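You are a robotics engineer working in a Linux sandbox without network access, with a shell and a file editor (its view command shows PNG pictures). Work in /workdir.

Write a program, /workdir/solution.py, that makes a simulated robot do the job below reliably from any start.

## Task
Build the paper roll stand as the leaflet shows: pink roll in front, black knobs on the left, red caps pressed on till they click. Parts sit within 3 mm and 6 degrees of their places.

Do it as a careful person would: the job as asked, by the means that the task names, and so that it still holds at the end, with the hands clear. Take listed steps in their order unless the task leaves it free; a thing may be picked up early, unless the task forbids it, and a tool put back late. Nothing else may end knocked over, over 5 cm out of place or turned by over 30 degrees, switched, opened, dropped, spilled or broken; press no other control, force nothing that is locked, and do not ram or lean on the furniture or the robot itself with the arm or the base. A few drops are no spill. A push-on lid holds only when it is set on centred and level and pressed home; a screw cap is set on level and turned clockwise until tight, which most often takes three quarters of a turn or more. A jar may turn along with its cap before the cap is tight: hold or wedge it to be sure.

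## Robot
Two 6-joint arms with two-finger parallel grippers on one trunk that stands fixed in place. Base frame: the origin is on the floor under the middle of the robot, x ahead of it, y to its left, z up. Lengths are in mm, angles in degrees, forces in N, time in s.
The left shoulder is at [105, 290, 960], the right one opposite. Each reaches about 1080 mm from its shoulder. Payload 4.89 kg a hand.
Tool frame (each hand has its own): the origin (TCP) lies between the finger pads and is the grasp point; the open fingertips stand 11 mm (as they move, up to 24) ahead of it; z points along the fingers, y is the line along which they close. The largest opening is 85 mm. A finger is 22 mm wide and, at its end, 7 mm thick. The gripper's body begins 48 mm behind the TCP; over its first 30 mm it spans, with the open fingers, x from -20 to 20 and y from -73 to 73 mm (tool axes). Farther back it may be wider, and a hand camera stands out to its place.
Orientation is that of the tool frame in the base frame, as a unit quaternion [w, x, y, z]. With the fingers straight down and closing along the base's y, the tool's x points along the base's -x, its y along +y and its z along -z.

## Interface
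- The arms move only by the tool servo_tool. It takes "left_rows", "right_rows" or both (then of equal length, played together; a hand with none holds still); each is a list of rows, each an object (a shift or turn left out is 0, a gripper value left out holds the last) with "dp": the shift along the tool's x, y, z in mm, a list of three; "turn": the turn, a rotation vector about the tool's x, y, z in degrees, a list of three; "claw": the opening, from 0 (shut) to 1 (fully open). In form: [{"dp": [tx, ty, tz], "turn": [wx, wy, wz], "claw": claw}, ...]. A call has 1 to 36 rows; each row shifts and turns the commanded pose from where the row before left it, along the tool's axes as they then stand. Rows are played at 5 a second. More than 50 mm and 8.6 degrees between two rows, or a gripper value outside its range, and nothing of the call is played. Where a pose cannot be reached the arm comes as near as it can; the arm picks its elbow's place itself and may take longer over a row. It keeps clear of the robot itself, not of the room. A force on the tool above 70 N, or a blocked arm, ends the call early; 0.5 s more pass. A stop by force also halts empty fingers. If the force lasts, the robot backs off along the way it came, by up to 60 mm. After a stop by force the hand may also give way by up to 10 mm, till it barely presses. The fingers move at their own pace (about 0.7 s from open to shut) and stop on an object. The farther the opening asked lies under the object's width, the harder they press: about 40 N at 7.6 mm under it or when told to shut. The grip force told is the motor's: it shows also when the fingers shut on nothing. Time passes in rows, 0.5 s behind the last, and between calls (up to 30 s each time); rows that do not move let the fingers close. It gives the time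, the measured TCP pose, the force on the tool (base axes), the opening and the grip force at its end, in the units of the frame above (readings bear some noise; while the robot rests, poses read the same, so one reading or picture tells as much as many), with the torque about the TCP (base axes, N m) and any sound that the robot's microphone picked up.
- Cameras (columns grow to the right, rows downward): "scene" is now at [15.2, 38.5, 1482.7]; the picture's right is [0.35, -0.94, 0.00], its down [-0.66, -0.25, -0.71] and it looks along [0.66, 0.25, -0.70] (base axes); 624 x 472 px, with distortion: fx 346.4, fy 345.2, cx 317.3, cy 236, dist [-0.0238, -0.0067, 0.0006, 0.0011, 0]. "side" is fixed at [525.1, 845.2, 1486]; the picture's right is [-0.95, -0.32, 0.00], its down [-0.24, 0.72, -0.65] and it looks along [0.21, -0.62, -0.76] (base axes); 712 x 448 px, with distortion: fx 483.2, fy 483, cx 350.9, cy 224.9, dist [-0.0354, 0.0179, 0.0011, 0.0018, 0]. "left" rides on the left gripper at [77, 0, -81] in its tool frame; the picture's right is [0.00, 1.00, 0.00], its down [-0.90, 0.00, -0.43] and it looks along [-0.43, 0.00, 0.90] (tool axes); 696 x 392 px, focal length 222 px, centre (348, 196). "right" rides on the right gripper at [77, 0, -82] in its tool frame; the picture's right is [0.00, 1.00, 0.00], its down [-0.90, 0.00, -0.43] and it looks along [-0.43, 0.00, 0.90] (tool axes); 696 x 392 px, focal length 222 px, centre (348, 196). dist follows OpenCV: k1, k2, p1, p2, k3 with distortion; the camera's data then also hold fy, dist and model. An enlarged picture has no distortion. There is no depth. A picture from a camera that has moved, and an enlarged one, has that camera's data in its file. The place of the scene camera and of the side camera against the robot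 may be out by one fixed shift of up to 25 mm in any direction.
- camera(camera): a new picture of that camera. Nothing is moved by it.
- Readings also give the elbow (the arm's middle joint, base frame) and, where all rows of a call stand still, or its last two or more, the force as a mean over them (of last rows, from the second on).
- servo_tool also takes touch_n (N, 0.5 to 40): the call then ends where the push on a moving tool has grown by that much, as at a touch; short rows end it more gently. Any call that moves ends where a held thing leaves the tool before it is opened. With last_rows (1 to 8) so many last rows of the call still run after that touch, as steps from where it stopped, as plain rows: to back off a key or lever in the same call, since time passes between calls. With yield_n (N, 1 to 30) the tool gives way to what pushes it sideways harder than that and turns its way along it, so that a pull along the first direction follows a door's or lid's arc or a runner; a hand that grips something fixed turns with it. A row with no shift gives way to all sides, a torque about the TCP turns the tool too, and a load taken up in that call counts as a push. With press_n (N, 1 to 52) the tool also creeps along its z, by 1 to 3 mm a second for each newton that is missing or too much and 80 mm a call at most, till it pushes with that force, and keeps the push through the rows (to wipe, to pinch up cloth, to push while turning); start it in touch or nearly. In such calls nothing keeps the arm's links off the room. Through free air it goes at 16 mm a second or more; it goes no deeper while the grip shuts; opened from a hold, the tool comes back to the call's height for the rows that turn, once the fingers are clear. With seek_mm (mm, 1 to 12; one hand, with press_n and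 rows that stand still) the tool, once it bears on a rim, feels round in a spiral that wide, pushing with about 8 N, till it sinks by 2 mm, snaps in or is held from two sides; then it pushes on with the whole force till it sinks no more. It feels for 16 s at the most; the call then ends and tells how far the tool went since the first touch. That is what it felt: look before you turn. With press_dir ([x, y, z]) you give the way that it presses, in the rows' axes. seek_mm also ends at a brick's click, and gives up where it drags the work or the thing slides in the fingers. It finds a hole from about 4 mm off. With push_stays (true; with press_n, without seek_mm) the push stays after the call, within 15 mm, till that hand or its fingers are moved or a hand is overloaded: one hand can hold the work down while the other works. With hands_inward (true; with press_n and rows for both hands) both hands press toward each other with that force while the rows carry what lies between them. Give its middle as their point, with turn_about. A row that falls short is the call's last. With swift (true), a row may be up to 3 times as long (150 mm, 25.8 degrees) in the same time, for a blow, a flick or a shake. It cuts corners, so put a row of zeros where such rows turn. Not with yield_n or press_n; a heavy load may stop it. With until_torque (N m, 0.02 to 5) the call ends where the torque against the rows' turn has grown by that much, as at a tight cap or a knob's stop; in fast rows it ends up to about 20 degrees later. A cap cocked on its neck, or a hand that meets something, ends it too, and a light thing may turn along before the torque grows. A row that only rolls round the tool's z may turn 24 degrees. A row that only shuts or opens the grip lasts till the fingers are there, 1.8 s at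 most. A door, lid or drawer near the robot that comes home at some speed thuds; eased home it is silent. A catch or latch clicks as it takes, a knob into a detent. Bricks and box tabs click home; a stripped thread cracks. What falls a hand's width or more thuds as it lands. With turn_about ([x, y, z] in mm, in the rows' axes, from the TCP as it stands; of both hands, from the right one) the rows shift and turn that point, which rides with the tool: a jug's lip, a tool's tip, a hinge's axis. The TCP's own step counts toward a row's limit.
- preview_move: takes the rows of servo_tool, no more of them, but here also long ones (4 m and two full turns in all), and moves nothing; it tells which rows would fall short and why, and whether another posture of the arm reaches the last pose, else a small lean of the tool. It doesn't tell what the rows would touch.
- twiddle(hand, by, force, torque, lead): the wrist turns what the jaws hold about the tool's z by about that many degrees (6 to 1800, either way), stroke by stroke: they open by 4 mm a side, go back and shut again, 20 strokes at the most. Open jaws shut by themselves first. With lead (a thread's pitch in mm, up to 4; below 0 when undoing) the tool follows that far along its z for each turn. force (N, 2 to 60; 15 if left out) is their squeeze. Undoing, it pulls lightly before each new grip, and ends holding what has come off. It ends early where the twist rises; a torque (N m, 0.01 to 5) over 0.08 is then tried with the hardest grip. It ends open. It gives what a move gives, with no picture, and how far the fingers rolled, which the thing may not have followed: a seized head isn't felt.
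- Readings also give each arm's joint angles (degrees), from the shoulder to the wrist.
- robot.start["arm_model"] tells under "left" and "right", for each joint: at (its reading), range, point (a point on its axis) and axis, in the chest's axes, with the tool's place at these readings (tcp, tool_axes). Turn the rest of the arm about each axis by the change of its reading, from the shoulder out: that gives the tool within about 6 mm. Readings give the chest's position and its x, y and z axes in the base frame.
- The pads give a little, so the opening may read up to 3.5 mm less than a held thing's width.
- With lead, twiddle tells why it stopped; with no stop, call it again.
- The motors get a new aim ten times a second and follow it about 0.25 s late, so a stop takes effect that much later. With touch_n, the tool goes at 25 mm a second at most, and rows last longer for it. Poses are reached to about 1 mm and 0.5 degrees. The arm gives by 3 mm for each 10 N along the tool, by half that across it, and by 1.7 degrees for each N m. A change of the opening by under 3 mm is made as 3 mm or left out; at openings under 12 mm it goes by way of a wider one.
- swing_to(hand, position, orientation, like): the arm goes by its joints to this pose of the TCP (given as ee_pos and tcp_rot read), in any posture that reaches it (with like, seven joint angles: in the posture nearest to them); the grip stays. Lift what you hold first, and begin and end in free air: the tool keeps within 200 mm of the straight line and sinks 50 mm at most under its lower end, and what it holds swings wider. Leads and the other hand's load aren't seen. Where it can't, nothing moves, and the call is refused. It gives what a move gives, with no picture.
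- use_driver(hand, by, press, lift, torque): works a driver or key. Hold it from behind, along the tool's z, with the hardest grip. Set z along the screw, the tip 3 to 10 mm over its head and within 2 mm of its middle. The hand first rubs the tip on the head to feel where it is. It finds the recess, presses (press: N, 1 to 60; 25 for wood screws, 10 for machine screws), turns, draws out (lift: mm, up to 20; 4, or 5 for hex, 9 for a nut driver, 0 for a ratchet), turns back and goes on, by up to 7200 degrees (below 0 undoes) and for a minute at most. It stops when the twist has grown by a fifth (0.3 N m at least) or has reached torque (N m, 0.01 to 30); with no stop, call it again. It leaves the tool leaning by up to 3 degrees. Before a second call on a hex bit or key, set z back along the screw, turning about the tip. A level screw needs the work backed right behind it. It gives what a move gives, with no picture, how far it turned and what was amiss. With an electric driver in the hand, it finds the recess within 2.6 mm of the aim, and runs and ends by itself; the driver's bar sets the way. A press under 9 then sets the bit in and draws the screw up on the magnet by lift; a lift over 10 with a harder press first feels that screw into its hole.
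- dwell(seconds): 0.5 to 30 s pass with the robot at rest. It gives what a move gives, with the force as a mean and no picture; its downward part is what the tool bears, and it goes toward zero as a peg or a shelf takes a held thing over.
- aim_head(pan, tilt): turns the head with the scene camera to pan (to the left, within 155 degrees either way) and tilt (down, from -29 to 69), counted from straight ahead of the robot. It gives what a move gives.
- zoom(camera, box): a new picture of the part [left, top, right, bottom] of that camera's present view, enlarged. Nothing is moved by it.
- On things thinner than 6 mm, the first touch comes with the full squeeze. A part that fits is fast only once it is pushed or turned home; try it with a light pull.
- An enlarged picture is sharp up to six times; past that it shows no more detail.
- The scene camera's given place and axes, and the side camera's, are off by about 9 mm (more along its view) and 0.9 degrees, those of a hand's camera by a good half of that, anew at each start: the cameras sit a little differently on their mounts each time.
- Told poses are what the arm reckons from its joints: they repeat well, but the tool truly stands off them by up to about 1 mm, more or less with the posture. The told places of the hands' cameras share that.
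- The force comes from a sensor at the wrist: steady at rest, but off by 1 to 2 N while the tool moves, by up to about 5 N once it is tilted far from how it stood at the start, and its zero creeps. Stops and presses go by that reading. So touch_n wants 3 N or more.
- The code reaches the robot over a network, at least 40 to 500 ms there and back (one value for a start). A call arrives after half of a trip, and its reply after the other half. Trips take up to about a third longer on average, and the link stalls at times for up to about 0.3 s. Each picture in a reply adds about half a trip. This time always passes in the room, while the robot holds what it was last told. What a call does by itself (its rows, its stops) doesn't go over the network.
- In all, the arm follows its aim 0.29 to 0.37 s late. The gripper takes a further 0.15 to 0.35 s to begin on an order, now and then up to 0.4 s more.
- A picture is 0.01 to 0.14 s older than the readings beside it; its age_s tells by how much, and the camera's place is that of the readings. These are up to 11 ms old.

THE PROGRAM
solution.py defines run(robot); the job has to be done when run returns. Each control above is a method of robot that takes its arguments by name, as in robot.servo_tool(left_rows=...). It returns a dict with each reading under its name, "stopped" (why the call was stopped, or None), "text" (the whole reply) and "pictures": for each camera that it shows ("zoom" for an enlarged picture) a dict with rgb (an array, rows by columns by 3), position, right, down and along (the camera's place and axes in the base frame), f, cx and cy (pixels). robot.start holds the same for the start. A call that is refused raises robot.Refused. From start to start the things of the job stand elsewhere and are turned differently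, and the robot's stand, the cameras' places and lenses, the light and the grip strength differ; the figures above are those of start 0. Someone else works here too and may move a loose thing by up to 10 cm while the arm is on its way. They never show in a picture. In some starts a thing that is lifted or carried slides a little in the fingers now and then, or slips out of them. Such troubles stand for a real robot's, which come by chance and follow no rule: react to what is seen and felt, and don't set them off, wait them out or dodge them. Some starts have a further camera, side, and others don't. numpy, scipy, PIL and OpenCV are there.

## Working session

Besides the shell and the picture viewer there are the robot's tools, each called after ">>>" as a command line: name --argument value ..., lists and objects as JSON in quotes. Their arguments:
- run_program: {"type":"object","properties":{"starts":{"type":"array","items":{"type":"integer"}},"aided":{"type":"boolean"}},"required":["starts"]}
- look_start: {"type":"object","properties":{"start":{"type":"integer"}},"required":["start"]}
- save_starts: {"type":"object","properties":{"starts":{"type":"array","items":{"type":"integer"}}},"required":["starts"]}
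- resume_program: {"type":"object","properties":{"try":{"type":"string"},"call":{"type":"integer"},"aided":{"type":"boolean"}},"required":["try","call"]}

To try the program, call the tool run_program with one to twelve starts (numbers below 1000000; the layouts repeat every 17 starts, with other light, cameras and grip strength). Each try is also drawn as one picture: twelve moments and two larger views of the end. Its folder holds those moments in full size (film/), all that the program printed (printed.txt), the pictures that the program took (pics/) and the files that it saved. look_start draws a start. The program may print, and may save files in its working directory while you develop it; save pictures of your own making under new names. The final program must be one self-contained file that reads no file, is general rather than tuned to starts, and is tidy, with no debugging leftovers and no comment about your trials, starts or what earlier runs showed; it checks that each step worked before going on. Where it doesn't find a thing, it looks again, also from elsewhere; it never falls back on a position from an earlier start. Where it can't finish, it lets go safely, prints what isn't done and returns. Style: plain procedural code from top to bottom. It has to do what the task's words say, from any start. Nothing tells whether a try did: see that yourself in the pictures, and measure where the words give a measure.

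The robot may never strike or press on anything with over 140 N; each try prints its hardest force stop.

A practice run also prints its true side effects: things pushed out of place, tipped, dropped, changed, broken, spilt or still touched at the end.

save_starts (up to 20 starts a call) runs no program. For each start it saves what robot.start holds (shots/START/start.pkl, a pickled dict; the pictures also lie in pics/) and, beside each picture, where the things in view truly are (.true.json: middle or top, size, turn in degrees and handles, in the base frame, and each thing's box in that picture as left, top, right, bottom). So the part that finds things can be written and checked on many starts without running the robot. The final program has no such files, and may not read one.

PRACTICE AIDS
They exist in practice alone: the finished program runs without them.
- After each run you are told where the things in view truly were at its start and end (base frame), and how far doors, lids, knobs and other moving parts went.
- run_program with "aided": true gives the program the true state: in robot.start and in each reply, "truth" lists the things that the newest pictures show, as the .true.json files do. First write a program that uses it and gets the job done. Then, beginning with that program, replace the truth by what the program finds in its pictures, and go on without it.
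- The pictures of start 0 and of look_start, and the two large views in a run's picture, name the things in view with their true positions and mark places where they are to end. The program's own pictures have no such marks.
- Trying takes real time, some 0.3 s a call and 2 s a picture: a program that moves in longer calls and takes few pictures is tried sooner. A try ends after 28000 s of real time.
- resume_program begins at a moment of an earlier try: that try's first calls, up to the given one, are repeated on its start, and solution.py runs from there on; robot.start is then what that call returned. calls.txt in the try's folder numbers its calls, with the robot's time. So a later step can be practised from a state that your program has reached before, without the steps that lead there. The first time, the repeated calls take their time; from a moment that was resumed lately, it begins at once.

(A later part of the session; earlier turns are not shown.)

View /workdir/pics/leaf.png

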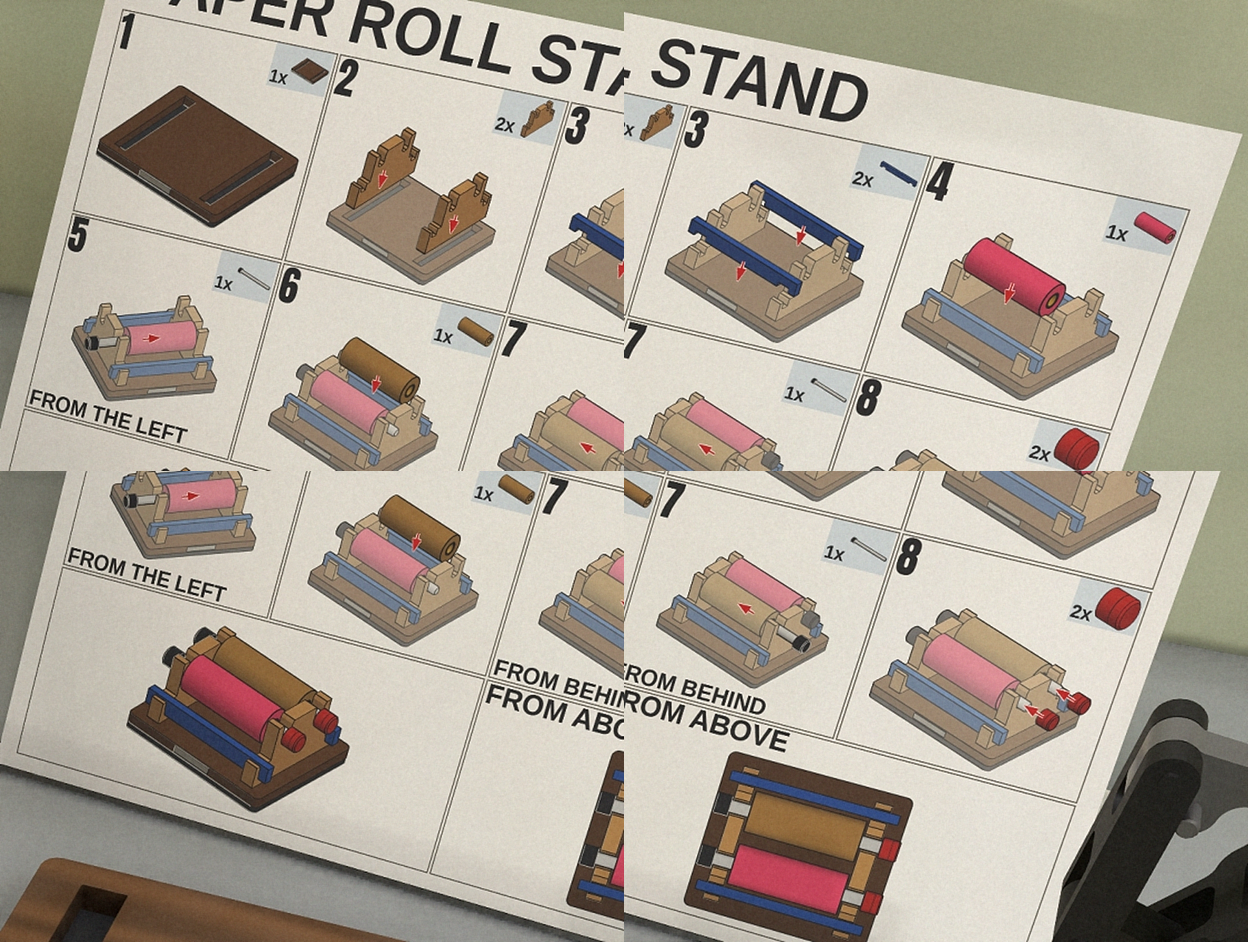

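```bash
cd /workdir && cat dev/build.py && wc -l src/*.py && python dev/build.py final && wc -l solution.py && python -m py_compile solution.py && (python -m pyflakes solution.py 2>&1 | head -30)
```

```text
import sys,glob,re
final='final' in sys.argv
tail=[a for a in sys.argv[1:] if a.endswith('.py')]
files=sorted(f for f in glob.glob('/workdir/src/*.py') if not (tail and 'append' not in sys.argv and f.split('/')[-1].startswith('z_')))
src=''.join(open(f).read() for f in files)
if final:
    src='\n'.join(l for l in src.split('\n') if not l.rstrip().endswith('# DEV'))
    src=re.sub(r'\n{4,}','\n\n\n',src).rstrip('\n')+'\n'
if not tail: open('/workdir/dev/sol.py','w').write(src)
src+=''.join('\n\n'+open(f).read() for f in tail)
open('/workdir/solution.py','w').write(src)
compile(src,'solution.py','exec'); print(len(src.split('\n')),'lines')
   219 src/a_shapes.py
   195 src/b_motion.py
   289 src/c_vision.py
   202 src/d_search.py
   280 src/e_looking.py
   550 src/f_handling.py
   180 src/g_stand.py
   351 src/h_rolls.py
    38 src/y_dev.py
   180 src/z_main.py
  2484 total
2414 lines
2413 solution.py
python3.13: No module named pyflakes
```

```bash
cd /workdir && cat src/a_shapes.py src/b_motion.py
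```

```text
"""Builds the paper roll stand: sides, bars, pink roll, brown roll, caps.

Lengths are in mm, angles in degrees, forces in N.  Poses are 4x4 matrices in the robot's base frame.
The stand's own frame has its origin under the middle of the base board, x to the right and y to the back.
"""
import itertools

import cv2
import numpy as np
from scipy.ndimage import map_coordinates
from scipy.spatial import ConvexHull
from scipy.spatial.transform import Rotation


class Trouble(Exception):
    """A step did not work out."""


W = {}  # what is known in this run: the robot, its readings, the parts


# ---------------------------------------------------------------- poses

X, Y, Z = np.eye(3)
inv = np.linalg.inv
norm = np.linalg.norm


def unit(v):
    v = np.asarray(v, float)
    return v / np.maximum(norm(v, axis=-1, keepdims=True), 1e-9)


def shift(*v):
    T = np.eye(4)
    T[:3, 3] = np.ravel(v)
    return T


def turn(axis, angle=1.0):
    T = np.eye(4)
    T[:3, :3] = Rotation.from_rotvec(np.radians(angle) * np.asarray(axis, float)).as_matrix()
    return T


def frame(origin, z, y):
    """The pose at origin with its z along z and its y as near to y as it can be."""
    z = unit(z)
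    y = unit(y - z * np.dot(y, z))
    T = shift(origin)
    T[:3, :3] = np.c_[np.cross(y, z), y, z]
    return T


def apply(T, points):
    return np.asarray(points, float) @ T[:3, :3].T + T[:3, 3]


def rotvec(T):
    return np.degrees(Rotation.from_matrix(T[:3, :3]).as_rotvec())


def heading(v):
    return np.degrees(np.arctan2(v[1], v[0]))


def wrap(angle, period=360):
    return (angle + period / 2) % period - period / 2


def apart(A, B):
    """Distance and angle between two poses."""
    return norm(A[:3, 3] - B[:3, 3]), norm(rotvec(inv(A) @ B))


def between(A, B, count, extra_turn=0):
    """Poses from A (left out) to B; the turn about the vertical may be made longer by extra_turn."""
    q = Rotation.from_matrix(B[:3, :3] @ A[:3, :3].T).as_quat()
    yaw = wrap(2 * np.degrees(np.arctan2(q[2], q[3])))
    lean = rotvec(turn(Z, -yaw) @ B @ inv(A))
    poses = []
    for t in np.arange(1, count + 1) / count:
        T = turn(Z, t * (yaw + extra_turn)) @ turn(lean, t) @ A
        T[:3, 3] = A[:3, 3] + t * (B[:3, 3] - A[:3, 3])
        poses.append(T)
    return poses


# ---------------------------------------------------------------- shapes of the parts and of the gripper

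def box(x0, x1, y0, y1, z0, z1):
    low, high = np.array([x0, y0, z0], float), np.array([x1, y1, z1], float)
    return None, (low + high) / 2, abs(high - low) / 2


def rod(axis, start, end, radius):
    half = np.full(3, float(radius))
    half[axis] = abs(end - start) / 2
    return axis, np.eye(3)[axis] * (start + end) / 2, half


BOTH = (-1, 1)
SOLIDS = {
    'base': [box(-115, 115, -100, 100, 0, 10), box(-72.6, 72.6, -100, 100, 0, 24)]
    + [box(93.4 * s, 115 * s, -100, 100, 0, 24) for s in BOTH]
    + [box(-115, 115, 85.4 * s, 100 * s, 0, 24) for s in BOTH],
    'side': [box(-10, 10, -w, w, 0, top) for w, top in ((85, 33), (64.5, 45), (55, 68), (25.3, 95))]
    + [box(-10, 10, a * s, b * s, 0, top) for a, b, top in ((77.5, 85, 45), (42.7, 55, 95)) for s in BOTH],
    'bar': [box(-106, 106, -6, 6, 8, 22), box(-72.4, 72.4, -6, 6, 0, 22)]
    + [box(93.6 * s, 106 * s, -6, 6, 0, 22) for s in BOTH],
    'pink': [rod(0, -70, 70, 26)],
    'brown': [rod(0, -70, 70, 26)],
    'spindle': [rod(0, -20, 0, 13), rod(0, -1, 202, 8)],
    'cap': [rod(0, 0, 22, 13)],
    'rest': [box(-60, 60, -40, 40, 0, 6)] + [box(48 * s, 60 * s, -40, 40, 0, 22) for s in BOTH],
    'cradle': [box(-50, 50, -72, 72, 0, 20)],
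    'leaflet': [box(-400, 400, 15 * k, 200, 0, 45 * (k + 1)) for k in range(6)],
    'neighbours': [box(0, 300, -300, 300, 0, 100)],
}
SIDE_PROFILE = [(23.05, 95), (25.35, 90.5), (25.35, 72.3), (29.7, 68), (38.3, 68), (42.65, 72.3), (42.65, 90.5),
                (44.95, 95), (55, 95), (55, 45), (63.5, 45), (64.5, 43.5), (64.5, 33), (77.5, 33), (77.5, 43.5),
                (78.5, 45), (85, 45), (85, 0.6)]
BAR_PROFILE = [(106, 22), (106, 0), (94.6, 0), (93.6, 2), (93.6, 8), (72.4, 8), (72.4, 2), (71.4, 0)]
WIDTH = {'side': 20, 'bar': 12, 'pink': 52, 'brown': 52, 'spindle': 16, 'cap': 26}
POST = 50.7  # the width of the post between a side's slots

SIDE_X, SIDE_Z = 83, 10  # the places of the parts in the stand's frame
BAR_Y, BAR_Z = 71, 35
AXLE_Y, AXLE_Z = 34, 86
KNOB_X, CAP_X = -95, 95


def fingertip(opening):
    """How far the fingertips stand ahead of the TCP."""
    return np.sqrt(57.15 ** 2 - (opening / 2 - 5.2) ** 2) - 32.8


def gripper_solids(opening):
    h, tip = opening / 2, fingertip(opening)
    solids = [box(-15, 15, -42, 42, -105, -52), rod(2, -200, -101, 39), box(-55, -30, -13, 13, -121, -83)]
    for s in BOTH:
        solids += [box(-11, 11, s * h, s * (h + 7.3), tip - 37.5, tip),
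                   box(-7.5, 7.5, s * (h + 6), s * (h + 13.7), tip - 37.5, tip - 6.5),
                   box(-14, 14, s * (h + 1), s * (h + 32), tip - 52, tip - 35),
                   box(-19, 19, s * 9, s * max(h + 32, 67), -95, tip - 45)]
    return solids


def skin(solids, fine=5.0):
    """Points on the surfaces of solids, closer together on small ones."""
    points = []
    for axis, centre, half in solids:
        gap = fine * (1 if half.min() < 8 else 2.2)
        grid = np.stack(np.meshgrid(*[np.linspace(-1, 1, int(np.ceil(2 * h / gap)) + 1) for h in half]), -1)
        grid = grid[abs(grid).max(-1) == 1]
        if axis is not None:
            across = np.arange(3) != axis
            grid[:, across] = unit(grid[:, across]) * abs(grid[:, across]).max(1, keepdims=True)
        points.append(centre + grid * half)
    return np.vstack(points)


SKIN = {kind: skin(solids) for kind, solids in SOLIDS.items()}
BOUNDS = {kind: (points.min(0), points.max(0)) for kind, points in SKIN.items()}
HAND_SKIN = {}


def hand_skin(opening):
    key = int(round(opening))
    if key not in HAND_SKIN:
        HAND_SKIN[key] = skin(gripper_solids(key) + [box(35, 98, -13, 13, -116, -84)])
    return HAND_SKIN[key]


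def distance(solids, points):
    """Signed distance from points to the nearest of the solids."""
    nearest = np.full(len(points), np.inf)
    for axis, centre, half in solids:
        p = points - centre
        d = abs(p) - half
        if axis is not None:
            d = np.c_[d[:, axis], norm(np.delete(p, axis, 1), axis=1) - half[axis - 1]]
        nearest = np.minimum(nearest, norm(np.maximum(d, 0), axis=1) + np.minimum(d.max(1), 0))
    return nearest


def blocked(solids, eye, points, grow):
    """For each point, whether one of the solids, grown by that much, lies between it and the eye."""
    ray = points - eye
    ray[abs(ray) < 1e-9] = 1e-9
    hit = np.zeros(len(points), bool)
    for axis, centre, half in solids:
        start, size = eye - centre, half + grow
        a, b = (-size - start) / ray, (size - start) / ray
        enter, leave = np.minimum(a, b).max(1), np.maximum(a, b).min(1)
        if axis is not None:
            o, d = np.delete(start, axis), np.delete(ray, axis, 1)
            length = (d * d).sum(1)
            middle = -(d @ o) / length
            room = middle ** 2 - (o @ o - size[axis - 1] ** 2) / length
            root = np.sqrt(np.maximum(room, 0))
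            enter, leave = np.maximum(enter, middle - root), np.minimum(leave, middle + root)
        hit |= (enter < leave) & (enter < 1) & (leave > 0)
    return hit


def gap_to_parts(points, skip=(), limit=40.0):
    """The least distance from points to the known things, at most limit."""
    least = limit
    for name, part in W['parts'].items():
        if name not in skip:
            local = apply(inv(part['T']), points)
            low, high = BOUNDS[part['kind']]
            near = ((local > low - least) & (local < high + least)).all(1) if least > 0 else np.ones(len(local), bool)
            if near.any():
                least = min(least, distance(SOLIDS[part['kind']], local[near]).min())
    return least


# ---------------------------------------------------------------- the arms

HANDS = ('left', 'right')
UPPER_ARM, FOREARM, WRIST_OFFSET, WRIST_LINK, WRIST_TO_TCP, HOUSING = 425, 392, 134, 100, 242, 68
NEAREST = 300  # of the wrist to the shoulder's axis


def other(hand):
    return HANDS[hand == 'left']


def shoulder(hand):
    return np.array(W['model'][hand]['point'][0]) + W['chest']


def posture(hand, T):
    """Reach to spare, the roll of the last joint, and the places of the wrist's three housings."""
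    side = 1 if hand == 'left' else -1
    z = T[:3, 2]
    wrist = T[:3, 3] - WRIST_TO_TCP * z
    out = wrist - shoulder(hand)
    pan = np.arctan2(out[1], out[0]) + side * np.arcsin(min(1, WRIST_OFFSET / norm(out[:2])))
    ahead, across = np.array([np.cos(pan), np.sin(pan), 0]), np.array([-np.sin(pan), np.cos(pan), 0])
    link = np.cross(z, across)
    if norm(link) < 0.35:
        return -100.0, 0.0, [wrist]
    link = unit(link)
    joint = out - WRIST_LINK * link
    spare = UPPER_ARM + FOREARM - np.hypot(joint @ ahead, joint[2]) if norm(out[:2]) > NEAREST else -100.0
    roll = np.degrees(np.arctan2(np.cross(T[:3, 0], link) @ z, -link @ T[:3, 0]))
    return spare, roll, [wrist, wrist - WRIST_LINK * link, wrist - WRIST_LINK * link + side * WRIST_OFFSET * across]


def spare_reach(hand, T):
    spare, roll = posture(hand, T)[:2]
    return min(spare, 2 * (170 - abs(roll)))


def drawn_in(hand, T, spare=10):
    """The pose T, brought toward the shoulder if it lies out of reach, or away from it if it lies too near."""
    out = (apply(T, [0, 0, -WRIST_TO_TCP]) - shoulder(hand)) * [1, 1, 0]
    T = shift(unit(out) * max(0, NEAREST + 1 - norm(out))) @ T
    for _ in range(6):
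        lack = spare - posture(hand, T)[0]
        if lack < 0.5 or lack == spare + 100:
            break
        T = shift(unit((shoulder(hand) - T[:3, 3]) * [1, 1, 0]) * lack) @ T
    return T


def wrist_clearance(hand, T, skip, limit):
    housings = np.array(posture(hand, T)[2])
    return min(gap_to_parts(housings, skip, limit + HOUSING), housings[:, 2].min() - W['table']) - HOUSING


def clearance(hand, T, opening, skip=(), limit=40.0):
    """The least distance of the gripper and the wrist from the table and the known things."""
    points = apply(T, hand_skin(opening))
    return min(gap_to_parts(points, skip, limit), wrist_clearance(hand, T, skip, limit), points[:, 2].min() - W['table'] + 2)


def take_in(reply):
    if 'left_ee_pos' not in reply:
        return reply
    W['reply'] = reply
    for hand in HANDS:
        w, x, y, z = reply[hand + '_tcp_rot']
        T = shift(reply[hand + '_ee_pos'])
        T[:3, :3] = Rotation.from_quat([x, y, z, w]).as_matrix()
        arm = W[hand]
        arm.update(T=T, opening=reply[hand + '_gripper_width'], force=np.array(reply[hand + '_force'], float))
        for name, in_hand in arm['load'].items():
            W['parts'][name]['T'] = T @ in_hand
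    return reply


def call(control, **arguments):
    try:
        reply = take_in(getattr(W['robot'], control)(**arguments))
    except W['robot'].Refused as refusal:
        raise Trouble(f'{control} was refused: {refusal}')
    dev_call(control, arguments, reply)  # DEV
    return reply


def rows_for(start, poses):
    rows = []
    for T in poses:
        step = inv(start) @ T
        rows.append({'dp': step[:3, 3].tolist(), 'turn': rotvec(step).tolist()})
        start = T
    return rows


def settle_aim(hand, weight):
    """Rows start from the commanded pose, which is not told: keep an estimate of it near the readings."""
    arm = W[hand]
    error = inv(arm['aim']) @ arm['T']
    arm['aim'] = arm['aim'] @ shift(weight * error[:3, 3]) @ turn(rotvec(error), weight)


def check_load(hand):
    arm = W[hand]
    if arm['load'] and arm['opening'] < arm['held width'] - 4.5:
        names, arm['load'] = list(arm['load']), {}
        W['lost'] += names
        raise Trouble(f'{names[0]} slipped out of the fingers')


def play(hand, poses, opening=None, loaded=False, **options):
    """Moves the tool through closely spaced poses; returns why it was stopped, if it was."""
    arm = W[hand]
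    poses = list(poses) + [poses[-1]] * (0 if options else 2)
    for first in range(0, len(poses), 36):
        batch = poses[first:first + 36]
        rows = rows_for(arm['aim'], batch)
        if opening is not None:
            rows[0]['claw'] = float(np.clip(opening / 85, 0, 1))
        reply = call('servo_tool', **{hand + '_rows': rows}, **options)
        arm['aim'] = batch[-1]
        if reply['stopped'] or 'press_n' in options:
            arm['aim'], arm['samples'] = arm['T'], 0
        check_load(hand)
        if reply['stopped'] or 'press_n' in options:
            return reply['stopped']
    if not loaded:
        far_off = apart(arm['aim'], arm['T'])[0] > 3
        arm['samples'] = 1 if far_off else min(arm['samples'] + 1, 6)
        settle_aim(hand, 1 / arm['samples'])
    return None


def spaced(A, B, step, extra_turn=0):
    length, angle = apart(A, B)
    angle = abs(extra_turn) + angle
    return between(A, B, int(max(length / step, angle / min(7, step / 4), 0.5) + 0.999), extra_turn)


def slide(hand, T, step=20.0, **options):
    """Straight to T."""
    return play(hand, spaced(W[hand]['aim'], T, step), **options)


def set_fingers(hand, opening):
    call('servo_tool', **{hand + '_rows': [{'claw': float(np.clip(opening / 85, 0, 1))}, {}, {}]})


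def room_at(hand, T, opening=None):
    """Clearance of the hand, as it is and with that opening, and of what it carries, with the tool at T."""
    load, now = W[hand]['load'], W[hand]['opening']
    room = clearance(hand, T, now, load, 25)
    if opening is not None and abs(opening - now) > 3:
        room = min(room, clearance(hand, T, opening, load, 25))
    for name, in_hand in load.items():
        points = apply(T @ in_hand, SKIN[W['parts'][name]['kind']][::3])
        room = min(room, gap_to_parts(points, [*load, 'leaflet'], 25), points[:, 2].min() - W['table'])
    return room


def route(hand, goal, opening):
    """Legs up, across and down to the goal, no higher than it takes to keep clear of the known things."""
    start = W[hand]['aim']
    ends = min(room_at(hand, start, opening), room_at(hand, goal, opening))
    step = 28 if W[hand]['load'] or goal[2, 3] < W['table'] + 200 else 45
    lowest = min(start[2, 3], goal[2, 3])
    for rise in (0, 30, 60, 90, 130, 170, 220, 280):
        up, over = (drawn_in(hand, shift(0, 0, max(0, lowest + rise - T[2, 3])) @ T, 5) for T in (start, goal))
        for extra_turn in (0, 360, -360):
            across = [drawn_in(hand, T, 5) for T in spaced(up, over, step * 0.8, extra_turn)]
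            across = [T for A, B in zip([up] + across, across) for T in spaced(A, B, step * 1.01)]
            spares, rolls = np.array([posture(hand, T)[:2] for T in [start] + across + [goal]]).T
            if abs(np.diff(rolls)).max() < 90 and abs(rolls[1:]).max() < 173 and spares[1:].min() > 0:
                break
        else:
            continue
        wanted = min(18, ends - 1) if rise == 0 else 18
        if all(room_at(hand, T, opening) > wanted for T in [up] + across):
            legs = [spaced(start, up, step), across, spaced(over, goal, step)]
            if all(room_at(hand, T, opening) > min(5, ends - 1) for T in legs[0] + legs[2]):
                return [leg for leg, a in zip(legs, (start, up, over)) if max(apart(a, leg[-1])) > 0.2]
    raise Trouble(f'no clear way for the {hand} hand')


def travel(hand, goal, opening=None):
    """Goes to the goal through free air."""
    legs = route(hand, goal, opening)
    for leg in legs:
        if play(hand, leg, opening):
            raise Trouble(f'the {hand} hand was stopped on its way')
    if not legs and opening is not None:
        set_fingers(hand, opening)
    if apart(W[hand]['T'], goal)[0] > 8:
        raise Trouble(f'the {hand} hand fell short of its goal')
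```

```bash
cd /workdir && cat src/c_vision.py src/d_search.py
```

```text
# ---------------------------------------------------------------- pictures

MOUNT = frame([77, 0, -81], [-0.4301, 0, 0.9028], [-0.9028, 0, -0.4301])
FOCAL, COLUMNS, ROWS = 222.0, 696, 392
ON_TABLE = np.eye(6)[[0, 1, 5]]  # freedoms of a fit: shifts along, then turns about the three axes
ON_LEVEL = np.eye(6)[[0, 1, 2, 5]]
IN_PINCH = np.eye(6)[[0, 2, 4]]
ANY_WAY = np.eye(6)
FIXED = np.zeros((1, 6))
FINE = (5, 3.5, 2.5, 1.5, 1, 1)  # how far a fit looks for edges, round by round


def make_view(picture, hand=None):
    rgb = np.asarray(picture['rgb'])
    f, cx, cy = picture['f'], picture['cx'] - 0.5, picture['cy'] - 0.5
    if picture.get('dist') is not None:
        lens = np.array([[f, 0, cx], [0, picture.get('fy', f), cy], [0, 0, 1]])
        rgb = cv2.undistort(rgb, lens, np.array(picture['dist']), None, np.array([[f, 0, cx], [0, f, cy], [0, 0, 1]]))
    view = {'f': f, 'centre': np.array([cx, cy]), 'size': np.array(rgb.shape[1::-1]), 'hand': hand,
            'image': cv2.GaussianBlur(rgb.astype(np.float32), (0, 0), 0.8)}
    if hand:
        view.update(tool=W[hand]['T'], opening=W[hand]['opening'], T=W[hand]['T'] @ W[hand]['mount'])
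    else:
        view['T'] = frame(picture['position'], picture['along'], np.array(picture['down']))
    dev_view(view, rgb)  # DEV
    return view


def project(view, points):
    q = (points - view['T'][:3, 3]) @ view['T'][:3, :3]
    depth = np.maximum(q[..., 2], 1.0)
    return view['f'] * q[..., :2] / depth[..., None] + view['centre'], depth


def in_picture(view, pixels, border=3):
    return ((pixels > border) & (pixels < view['size'] - 1 - border)).all(-1)


def planned_view(hand, tool):
    """The geometry of the whole picture that the hand's camera would take with the tool at that pose."""
    size = np.array([COLUMNS, ROWS])
    return {'T': tool @ W[hand]['mount'], 'f': FOCAL, 'centre': size / 2, 'size': size, 'hand': hand, 'tool': tool,
            'opening': 85}


def snap(hand, points=None, margin=12.0):
    """A picture of the hand's camera, enlarged round the points if some are given."""
    if points is not None:
        pixels, depth = project(planned_view(hand, W[hand]['T']), np.asarray(points))
        pad = (margin * FOCAL / depth)[:, None]
        low = np.clip((pixels - pad).min(0), 0, [COLUMNS, ROWS])
        high = np.clip((pixels + pad).max(0), 0, [COLUMNS, ROWS])
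        half = np.array([COLUMNS, ROWS]) / 2 * max(*((high - low) / [COLUMNS, ROWS]), 0.2)
        if half[0] < 0.45 * COLUMNS:
            middle = np.clip((low + high) / 2, half, [COLUMNS, ROWS] - half)
            corners = [int(round(v)) for v in (*(middle - half), *(middle + half))]
            return make_view(call('zoom', camera=hand, box=corners)['pictures']['zoom'], hand)
    return make_view(call('camera', camera=hand)['pictures'][hand], hand)


def along_lines(lines, gap):
    """Points and directions along straight edges."""
    points, directions = [np.zeros((0, 3))], [np.zeros((0, 3))]
    for a, b in np.array(lines, float):
        count = max(1, int(round(norm(b - a) / gap)))
        points.append(a + (b - a) * ((np.arange(count) + 0.5) / count)[:, None])
        directions.append(np.tile(unit(b - a), (count, 1)))
    return np.vstack(points), np.vstack(directions)


def along_circles(circles, gap):
    """Points and directions along circles round the x axis."""
    points, directions = [], []
    for x, radius in circles:
        a = np.linspace(0, 2 * np.pi, int(2 * np.pi * radius / gap), endpoint=False)
        points.append(np.c_[np.full(len(a), x), radius * np.cos(a), radius * np.sin(a)])
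        directions.append(np.c_[0 * a, -np.sin(a), np.cos(a)])
    return np.vstack(points), np.vstack(directions)


def plate_edges(half_profile, half_thickness, order):
    """Edges of a plate with a mirrored profile; order sorts (across, along, up) into (x, y, z)."""
    profile = half_profile + [(-a, b) for a, b in half_profile[::-1]]
    lines = [((-half_thickness, *p), (half_thickness, *p)) for p in profile]
    for p, q in zip(profile, profile[1:] + profile[:1]):
        if norm(np.subtract(p, q)) > 5.5:
            lines += [((s * half_thickness, *p), (s * half_thickness, *q)) for s in BOTH]
    return along_lines(np.array(lines)[..., order], 3.5)


def base_edges():
    lines = []
    for s in BOTH:
        lines += [((-106, 100 * s, z), (106, 100 * s, z)) for z in (0, 24)]
        lines += [((115 * s, -91, z), (115 * s, 91, z)) for z in (0, 24)]
        lines += [((x * s, -84, 24), (x * s, 84, 24)) for x in (72.65, 93.45)]
        lines += [((74 * s, 85.43 * t, 24), (92 * s, 85.43 * t, 24)) for t in BOTH]
    return along_lines(lines, 5)


def finger_edges(opening):
    h, lines = opening / 2, []
    for s in BOTH:
        lines += [((-10.88, s * h, -18.6), (-10.88, s * h, 5.4)), ((-6, s * h, 11.36), (6, s * h, 11.36)),
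                  ((10.88, s * (h + 6.69), -23.6), (10.88, s * (h + 6.69), 5.4)),
                  ((10.88, s * (h + 1.6), -23.6), (10.88, s * (h + 1.6), 5.4)),
                  ((10.88, s * (h + 2), -25.97), (10.88, s * (h + 6.5), -25.97)),
                  ((9.58, s * (h + 1.5), 10.06), (9.58, s * (h + 6), 10.06))]
    return along_lines(lines, 1.0)


def bar_edges():
    """Only its ends tell where a bar lies along itself, so they get many points."""
    ends = along_lines([((106 * s, -4, 22), (106 * s, 4, 22)) for s in BOTH], 0.5)
    return [np.vstack(pair) for pair in zip(plate_edges(BAR_PROFILE, 6, [1, 0, 2]), ends)]


ROLL_EDGES = along_circles([(70 * s, r) for s in BOTH for r in (26, 12)], 3)
EDGES = {'base': base_edges(), 'side': plate_edges(SIDE_PROFILE, 10, [0, 1, 2]),
         'bar': bar_edges(), 'pink': ROLL_EDGES, 'brown': ROLL_EDGES,
         'spindle': along_circles([(-20, 10.6), (-17.7, 13), (0, 13), (198.5, 8), (202, 6.2)], 2),
         'cap': along_circles([(0, 8), (0, 13), (19.6, 13), (21.8, 10.6)], 2)}


def own_edges(kind, T, view):
    """The edges of a part at T that face the camera: points on them and their directions."""
    points, directions = EDGES[kind]
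    eye = apply(inv(T), view['T'][:3, 3])
    for axis, centre, half in SOLIDS[kind]:
        if axis is not None and norm(eye[1:]) > half[1] + 1:
            around = np.arctan2(eye[2], eye[1]) + np.arccos(half[1] / norm(eye[1:])) * np.array(BOTH)
            rim = half[1] * np.c_[np.cos(around), np.sin(around)]
            lines = [((centre[0] - half[0] + 2, *p), (centre[0] + half[0] - 2, *p)) for p in rim]
            more = along_lines(lines, 2 if half[0] < 20 else 4)
            points, directions = np.vstack([points, more[0]]), np.vstack([directions, more[1]])
    seen = ~blocked(SOLIDS[kind], eye, points, -0.7 if kind in ('spindle', 'cap') else -0.25)
    return apply(T, points[seen]), directions[seen] @ T[:3, :3].T


def outline(kind, T, view, skip=None):
    """The edges of a part at T that the view shows; with skip, the other known parts hide them too."""
    if kind == 'fingers':
        points, directions = finger_edges(view['opening'])
        return apply(T, points), directions @ T[:3, :3].T
    if kind == 'stand':
        change = T @ inv(W['parts']['base']['T'])
        members = [name for name in W['built'] if W['parts'][name]['kind'] in ('side', 'bar')]
        edges = [outline(W['parts'][name]['kind'], W['parts'][name]['T'], view, [name]) for name in ['base', *members]]
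        return apply(change, np.vstack([e[0] for e in edges])), np.vstack([e[1] for e in edges]) @ change[:3, :3].T
    points, directions = own_edges(kind, T, view)
    seen = ~hidden(view, points, skip)
    return points[seen], directions[seen]


def hidden(view, points, skip):
    covers = [(gripper_solids(view['opening']), view['tool'], 1.2)] if view['hand'] else []
    if skip is not None:
        covers += [(SOLIDS[p['kind']], p['T'], 0.6) for name, p in W['parts'].items()
                   if name not in skip and p['kind'] in EDGES]
    out = ~in_picture(view, project(view, points)[0])
    for solids, T, grow in covers:
        back = inv(T)
        out |= blocked(solids, apply(back, view['T'][:3, 3]), apply(back, points), grow)
    return out


def edge_normals(view, points, directions):
    pixels, depth = project(view, points)
    tangent = unit(project(view, points + 0.1 * directions)[0] - pixels)
    return pixels, tangent[..., ::-1] * [-1, 1], depth


def edge_offsets(view, pixels, normals, reach):
    """How far along each normal the picture's nearest strong edge lies, and whether there is one."""
    steps = np.arange(-int(2 * reach) - 3, int(2 * reach) + 3.1) / 2
    spots = pixels[:, None] + steps[:, None] * normals[:, None]
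    colours = np.stack([map_coordinates(view['image'][..., k], [spots[..., 1], spots[..., 0]], order=1, mode='nearest')
                        for k in range(3)], -1)
    slope = norm(colours[:, 2:] - colours[:, :-2], axis=-1)
    a, b, c, steps = slope[:, :-2], slope[:, 1:-1], slope[:, 2:], steps[2:-2]
    merit = np.where((b >= a) & (b > c) & (b > 4.5), np.sqrt(b) * np.exp(-(steps / reach) ** 2), 0)
    best = np.arange(len(pixels)), merit.argmax(1)
    a, b, c = a[best], b[best], c[best]
    return steps[best[1]] + 0.25 * (a - c) / np.minimum(a - 2 * b + c, -1e-6), merit[best] > 0


def fit(kind, T, views, freedom=ON_TABLE, skip=None, axes=None, reaches=FINE):
    """Moves a part's pose until its edges lie on those in the views; gives the pose and the share that agree.

    The freedoms count along the given axes (a pose, whose origin is the pivot), else upright at the part.
    """
    agree = 0.0
    axes = shift(T[:3, 3]) if axes is None else axes
    shifts, turns = freedom[:, :3] @ axes[:3, :3].T, freedom[:, 3:] @ axes[:3, :3].T
    for reach in reaches:
        slopes, offsets, scales, total = [], [], [], 0
        for view in views:
            points, directions = outline(kind, T, view, skip)
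            if len(points) < 5:
                continue
            pixels, normals, depth = edge_normals(view, points, directions)
            span = max(1.5, reach * view['f'] / np.median(depth))
            offset, found = edge_offsets(view, pixels, normals, span)
            speeds = shifts[:, None] + np.cross(np.radians(turns)[:, None], points - axes[:3, 3])
            slope = 100 * ((project(view, points + 0.01 * speeds)[0] - pixels) * normals).sum(-1).T
            slopes.append(slope[found])
            offsets.append(offset[found])
            scales.append(np.full(found.sum(), max(0.45, span / 4)))
            total += len(points)
        if sum(map(len, offsets)) < 12:
            return T, 0.0
        slopes, offsets, scales = np.vstack(slopes), np.concatenate(offsets), np.concatenate(scales)
        change = np.zeros(len(freedom))
        for narrow in (2.0, 1.4, 1.0, 1.0):
            weights = 1 / (1 + ((offsets - slopes @ change) / (narrow * scales)) ** 2)
            weighted = slopes.T * weights
            change = np.linalg.solve(weighted @ slopes + 0.5 * np.eye(len(freedom)), weighted @ offsets)
        T = shift(axes[:3, 3] + change @ shifts) @ turn(change @ turns) @ shift(-axes[:3, 3]) @ T
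        agree = (abs(offsets - slopes @ change) < 1.5 * scales).sum() / total
    return T, agree


def edge_map(view, blur):
    """The picture's edges as a field of doubled angles, each of about unit strength."""
    if ('edges', blur) not in view:
        gx, gy = (cv2.Sobel(view['image'], cv2.CV_32F, *d, scale=1 / 8) for d in ((1, 0), (0, 1)))
        xx, yy, xy = (gx * gx).sum(-1), (gy * gy).sum(-1), (gx * gy).sum(-1)
        strength = xx + yy
        field = np.dstack([xx - yy, 2 * xy]) / (strength + 0.3 * cv2.dilate(strength, np.ones((5, 5))) + 30)[..., None]
        view['edges', blur] = cv2.GaussianBlur(field, (0, 0), blur)
    return view['edges', blur]


def sample(view, image, pixels):
    spots = np.clip(np.rint(pixels), 0, view['size'] - 1).astype(int)
    return image[spots[..., 1], spots[..., 0]]


def edge_scores(view, points, directions, offsets, blur):
    """For each of many offsets of the points, the sum of how well they lie on the picture's edges."""
    n = edge_normals(view, points + offsets.mean(0), directions)[1]
    doubled = np.c_[n[:, 0] ** 2 - n[:, 1] ** 2, 2 * n[:, 0] * n[:, 1]]
    pixels = project(view, points + offsets[:, None])[0]
    return ((sample(view, edge_map(view, blur), pixels) * doubled).sum(-1) * in_picture(view, pixels)).sum(1)


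def fit_widely(kind, T, views, freedom, skip, axes, far=15, angle=6):
    """Like fit, but if that is in doubt, it tries shifts and turns up to these limits to start from."""
    best = fit(kind, T, views, freedom, skip, axes)
    if best[1] > 0.85 or not far:
        return best
    shifts = [row[:3] @ axes[:3, :3].T for row in freedom if row[:3].any()][:2]
    pivots = [row[3:] @ axes[:3, :3].T for row in freedom if row[3:].any()][-1:]
    steps = np.arange(-far, far + 0.1, max(1.5, far / 40))
    offsets = np.array(list(itertools.product(steps, repeat=len(shifts)))) @ shifts
    edges = [outline(kind, T, view, skip) for view in views]
    found = []
    for a in np.arange(-angle, angle + 0.1, max(1.5, angle / 18)) if pivots else [0]:
        change = shift(axes[:3, 3]) @ turn((pivots or [Z])[0], a) @ shift(-axes[:3, 3])
        scores = np.zeros(len(offsets))
        for view, (points, directions) in zip(views, edges):
            keep = slice(None, None, 1 + len(points) // 150)
            if len(points):
                scores += edge_scores(view, apply(change, points[keep]), directions[keep] @ change[:3, :3].T, offsets, 2.5)
        found.append((scores.max(), shift(offsets[scores.argmax()]), change))
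    for _, moved, turned in sorted(found, key=lambda item: -item[0])[:4]:
        trial = fit(kind, moved @ turned @ T, views, freedom, skip, moved @ axes, FINE[1:])
        if trial[1] > best[1] + 0.03:
            best = trial
    return best


def calibrate_camera(hand):
    """Finds how the hand's camera sits on its mount from a picture of the open fingers."""
    W[hand]['mount'] = MOUNT
    view = make_view(call('zoom', camera=hand, box=[174, 196, 522, 392])['pictures']['zoom'], hand)
    tool = view['tool']
    points, directions = outline('fingers', tool, view)
    offsets = np.array(list(itertools.product(np.arange(-16, 16.1, 1.0), repeat=3)))
    scores = np.concatenate([edge_scores(view, points[::2], directions[::2], part, 2.0)
                             for part in np.array_split(offsets, 12)])
    fits = [fit('fingers', shift(offsets[k]) @ tool, [view], ANY_WAY, reaches=(1.2, 1, 0.8, 0.6, 0.5, 0.4, 0.4, 0.4))
            for k in np.argsort(-scores)[:8]]
    seen_at, agree = max(fits, key=lambda result: result[1])
    W[hand]['mount'] = inv(seen_at) @ view['T']
    log('camera', hand, (inv(MOUNT) @ W[hand]['mount'])[:3, 3], rotvec(inv(MOUNT) @ W[hand]['mount']), agree)  # DEV
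    return agree > 0.6 and apart(MOUNT, W[hand]['mount'])[1] < 4


# ---------------------------------------------------------------- finding the parts

COLOURS = {  # hue from, hue to, least saturation, with the table taken as grey
    'base': (8, 40, 0.22), 'side': (22, 46, 0.25), 'brown': (22, 46, 0.3), 'bar': (195, 240, 0.3),
    'pink': (318, 358, 0.3), 'cap': (-9, 14, 0.38)}
CORE = {  # points well inside a part, where a picture must show its colour; the first is its middle
    'base': [(x, y, 24) for x in (0, -55, 55) for y in (0, -80, 80)],
    'side': [(0, 0, 47), (0, 0, 85)] + [(0, y * s, z) for y, z in ((72, 15), (40, 12), (45, 58)) for s in BOTH],
    'bar': [(x, 0, 13) for x in (0, -98, 98, -60, 60, -30, 30)],
    'pink': [(0, 0, 0)] + [(x, y, 0) for x in (-45, 45, 0) for y in (-17, 17)],
    'spindle': [(-10, 0, 0), (-10, 6, 0), (-10, -6, 0), (-14, 0, 0)],
    'cap': [(11, 0, 0), (16, 0, 0), (6, 0, 0), (11, 6, 0), (11, -6, 0), (11, 0, 6), (11, 0, -6)]}
CORE['brown'] = CORE['pink']
LIES = {  # the ways a part can rest on the table, each with the turn after which it looks the same
    'base': [(np.eye(4), 180)],
    'side': [(np.eye(4), 180), (shift(0, 0, 10) @ turn(Y, 90), 360)],
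    'bar': [(np.eye(4), 180), (shift(0, 0, 6) @ turn(X, 90), 360), (shift(0, 0, 22) @ turn(X, 180), 180)],
    'pink': [(shift(0, 0, 33), 180), (shift(0, 0, 26), 180)],
    'spindle': [(shift(0, 0, 22), 360), (shift(0, 0, 13) @ turn(Y, 1.4), 360)],
    'cap': [(turn(Y, -90), 1), (shift(0, 0, 13), 360), (shift(0, 0, 22) @ turn(Y, 90), 1)]}
LIES['brown'] = LIES['pink']
SPINS = {'side': range(0, 91, 15), 'bar': range(0, 181, 45)}  # on other things: turns about a part's long axis
TILTS = {'side': (0, -13, 13), 'bar': (0, -12, 12, -24, 24), 'spindle': (0, -8, 8, -16, 16, -24, 24),  # and its slopes
         'pink': (0, 12, 24, 36, 90), 'brown': (0, 12, 24, 36, 90), 'cap': (-90, 0, 90)}
GOOD_FIT = {'base': 0.4, 'side': 0.45, 'bar': 0.35, 'pink': 0.45, 'brown': 0.45, 'spindle': 0.45, 'cap': 0.5}


def table_white(views):
    """The colour of the bare table in a camera's pictures: the middle one of their dull pixels."""
    colours = np.vstack([v['image'][:int(0.7 * v['size'][1]):4, ::4].reshape(-1, 3) for v in views]) + 1
    white = np.median(colours, 0)
    for _ in range(2):
        balanced = colours / white
        dull = (balanced.min(1) > 0.82 * balanced.max(1)) & (balanced.min(1) > 0.6)
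        white = np.median(colours[dull], 0) if dull.any() else white
    return white


def covered(view, solids, T):
    """The pixels that solids at T cover."""
    mask = np.zeros(view['size'][::-1], np.uint8)
    for solid in solids:
        pixels, depth = project(view, apply(T, skin([solid], 10)))
        if (depth > 8).sum() > 2:
            cv2.fillConvexPoly(mask, cv2.convexHull(np.rint(pixels[depth > 8]).astype(np.int32)), 1)
    return mask > 0


def gripper_mask(view):
    if 'gripper' not in view:
        view['gripper'] = covered(view, gripper_solids(view['opening']) if view['hand'] else [], view.get('tool'))
    return view['gripper']


def colour_map(view, kind):
    """1 where the picture has the part's colour, -1 where it shows bare table, else 0."""
    if ('colour', kind) not in view:
        white = view['white'] if 'white' in view else W[view['hand']]['white']
        hue, strength, value = cv2.split(cv2.cvtColor(view['image'] / white.astype(np.float32), cv2.COLOR_RGB2HSV))
        if kind == 'spindle':
            own = (value < 0.62) & (strength < 0.3)
        else:
            low, high, least = COLOURS[kind]
            own = ((hue - low) % 360 < high - low) & (strength > least) & (value > 0.25)
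        bare = (strength < (0.25 if kind == 'spindle' else 0.16)) & (value > 0.7)
        view['colour', kind] = (own.astype(np.int8) - bare) * ~gripper_mask(view)
    return view['colour', kind]


def colour_at(view, kind, points):
    pixels = project(view, points)[0]
    return sample(view, colour_map(view, kind), pixels) * in_picture(view, pixels)


def colour_agrees(kind, T, views, least=0.5):
    """Whether the views show a part's colour at T and no bare table; the gloss on a knob looks like table."""
    marks = np.array([colour_at(view, kind, apply(T, CORE[kind])) for view in views])
    return (marks > 0).any(0).mean() >= least and (marks < 0).mean() <= (0.5 if kind == 'spindle' else 0.13)


def is_taken(points):
    taken = np.zeros(len(points), bool)
    for part in W['parts'].values():
        if part['kind'] in EDGES:
            taken |= distance(SOLIDS[part['kind']], apply(inv(part['T']), points)) < 2
    return taken


def without_known(kind, view):
    """The view without the colour of a kind where known parts of that colour account for it."""
    colours = colour_map(view, kind).copy()
    for part in W['parts'].values():
        if part['kind'] == kind or {kind, part['kind']} in ({'side', 'brown'}, {'pink', 'cap'}):
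            colours[covered(view, SOLIDS[part['kind']], part['T']) & (colours > 0)] = 0
    return {**view, ('colour', kind): colours}


def spots_round(middle, radius, step):
    grid = np.arange(-radius, radius + 1, step)
    offsets = np.stack(np.meshgrid(grid, grid, [0]), -1).reshape(-1, 3)
    return offsets[norm(offsets, axis=1) < radius] + [middle[0], middle[1], W['table']]


def coloured(kind, views, points, witnesses):
    """Those points, outside the known parts, at which so many views show the kind's colour and none bare table."""
    marks = np.array([colour_at(view, kind, points) for view in views])
    points = points[((marks > 0).sum(0) >= witnesses) & (marks >= 0).all(0)]
    return points[~is_taken(points)]


def guesses(kind, views, middles, lie, yaws, witnesses):
    """Poses, with their scores, of a part that lies in the given way with its middle at one of the points."""
    found = []
    for yaw in yaws if len(middles) else ():
        T = turn(Z, yaw) @ shift(-apply(lie, CORE[kind][0])) @ lie
        alive, misses = middles, np.zeros(len(middles))
        for point in apply(T, CORE[kind][1:]):
            marks = np.array([colour_at(view, kind, alive + point) for view in views])
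            misses = misses + ((marks > 0).sum(0) < witnesses) + 2 * (marks < 0).any(0)
            alive, misses = alive[misses < 3], misses[misses < 3]
        for x in (15, 60, 100, 140, 185) if kind == 'spindle' else ():
            alive = alive[np.any([colour_at(view, kind, alive + apply(T, [x, 0, 0])) < 0 for view in views], 0)]
        cells = np.floor(alive[:, :2] / 140) @ [1, 100]
        for cell in np.unique(cells):
            group = alive[cells == cell]
            centre = group.mean(0)
            score, count = np.zeros(len(group)), 0
            for view in views:
                points, directions = own_edges(kind, shift(centre) @ T, view)
                pixels = project(view, points)[0]
                keep = np.flatnonzero(in_picture(view, pixels) & ~sample(view, gripper_mask(view), pixels))
                keep = keep[::1 + len(points) // 110]
                if len(keep):
                    score += edge_scores(view, points[keep], directions[keep], group - centre, 1.4)
                    count += len(keep)
            found += [(score[k] / (count + 50), shift(group[k]) @ T) for k in np.argsort(-score)[:3]]
    return found


def best_of(kind, found, most):
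    """The best guesses that differ from each other."""
    chosen = []
    for _, T in sorted(found, key=lambda item: -item[0])[:400]:
        if len(chosen) < most and all(norm(apply(T, CORE[kind]) - apply(C, CORE[kind]), axis=1).max() > 9 for C in chosen):
            chosen.append(T)
    if kind == 'spindle':  # the gloss and the shadow along the shaft mislead about its heading
        chosen += [T @ turn(Z, a) for T in chosen[:3] for a in np.arange(-4.5, 5)]
    return chosen


def resting(kind, views, spots, lies):
    """Likely poses of a part that rests on the table in one of the given ways."""
    poses = []
    for lie, period in lies:
        middles = coloured(kind, views, spots + apply(lie, CORE[kind][0]) * Z, 1)
        poses += best_of(kind, guesses(kind, views, middles, lie, np.arange(0, period, 1.5 if kind == 'spindle' else 3), 1), 10)
    return poses


def propped(kind, views, spots):
    """Likely poses of a part that has fallen onto other things."""
    middles = np.vstack([coloured(kind, views, spots[k % 3::3] + height * Z, 2) for k, height in enumerate(range(10, 139, 4))])
    long, across = (Y, X) if kind == 'side' else (X, Y)
    poses = []
    for spin in SPINS.get(kind, [0]):
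        found = [guess for tilt in TILTS[kind]
                 for guess in guesses(kind, views, middles, turn(across, tilt) @ turn(long, spin), range(0, 360, 4), 2)]
        poses += best_of(kind, found, 4 if kind in SPINS else 10)
    return poses


def search(name, views, spots, least, fallen=False, sure=0.65):
    """Looks for a part over the spots and enters it if at least that share of its edges agree; else gives false.

    A fallen part is also sought on top of other things, unless a sure fit puts it on the table.
    """
    def possible(T):
        return not is_taken(apply(T, CORE[kind])).any() and apply(T, SKIN[kind])[:, 2].min() > W['table'] - 4

    def fitted(poses, freedom, rounds, handicap):
        for T in filter(possible, poses):
            for reaches in rounds:
                T, agree = fit(kind, T, views, freedom, (), shift(apply(T, CORE[kind][0])), reaches)
            if possible(T) and colour_agrees(kind, T, views):
                witnesses = sum((colour_at(view, kind, apply(T, CORE[kind])) > 0).mean() > 0.3 for view in views)
                yield agree - handicap + 0.2 * (witnesses > 1), agree, T

    kind = KIND[name]
    W['parts'].pop(name, None)
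    views = [without_known(kind, view) for view in views]
    poses = resting(kind, views, spots, LIES[kind][:3 if fallen else 1])
    fits = list(fitted(poses, ON_LEVEL if name in ROLLS else ON_TABLE, [FINE], 0))
    if fallen and not any(agree > sure for _, agree, _ in fits):
        fits += fitted(propped(kind, views, spots), ANY_WAY, [(9, 7, 5, 5), FINE], 0.1)
    _, agree, T = max(fits, key=lambda result: result[0], default=(0, 0, None))
    log('search', name, *([] if T is None else [T[:3, 3], 'up', T[2, :3]]), np.sort([f[1] for f in fits])[::-1][:10])  # DEV
    DEV['fits'] = fits  # DEV
    if agree >= least:
        W['parts'][name] = {'kind': kind, 'T': T}
    return name in W['parts']
```

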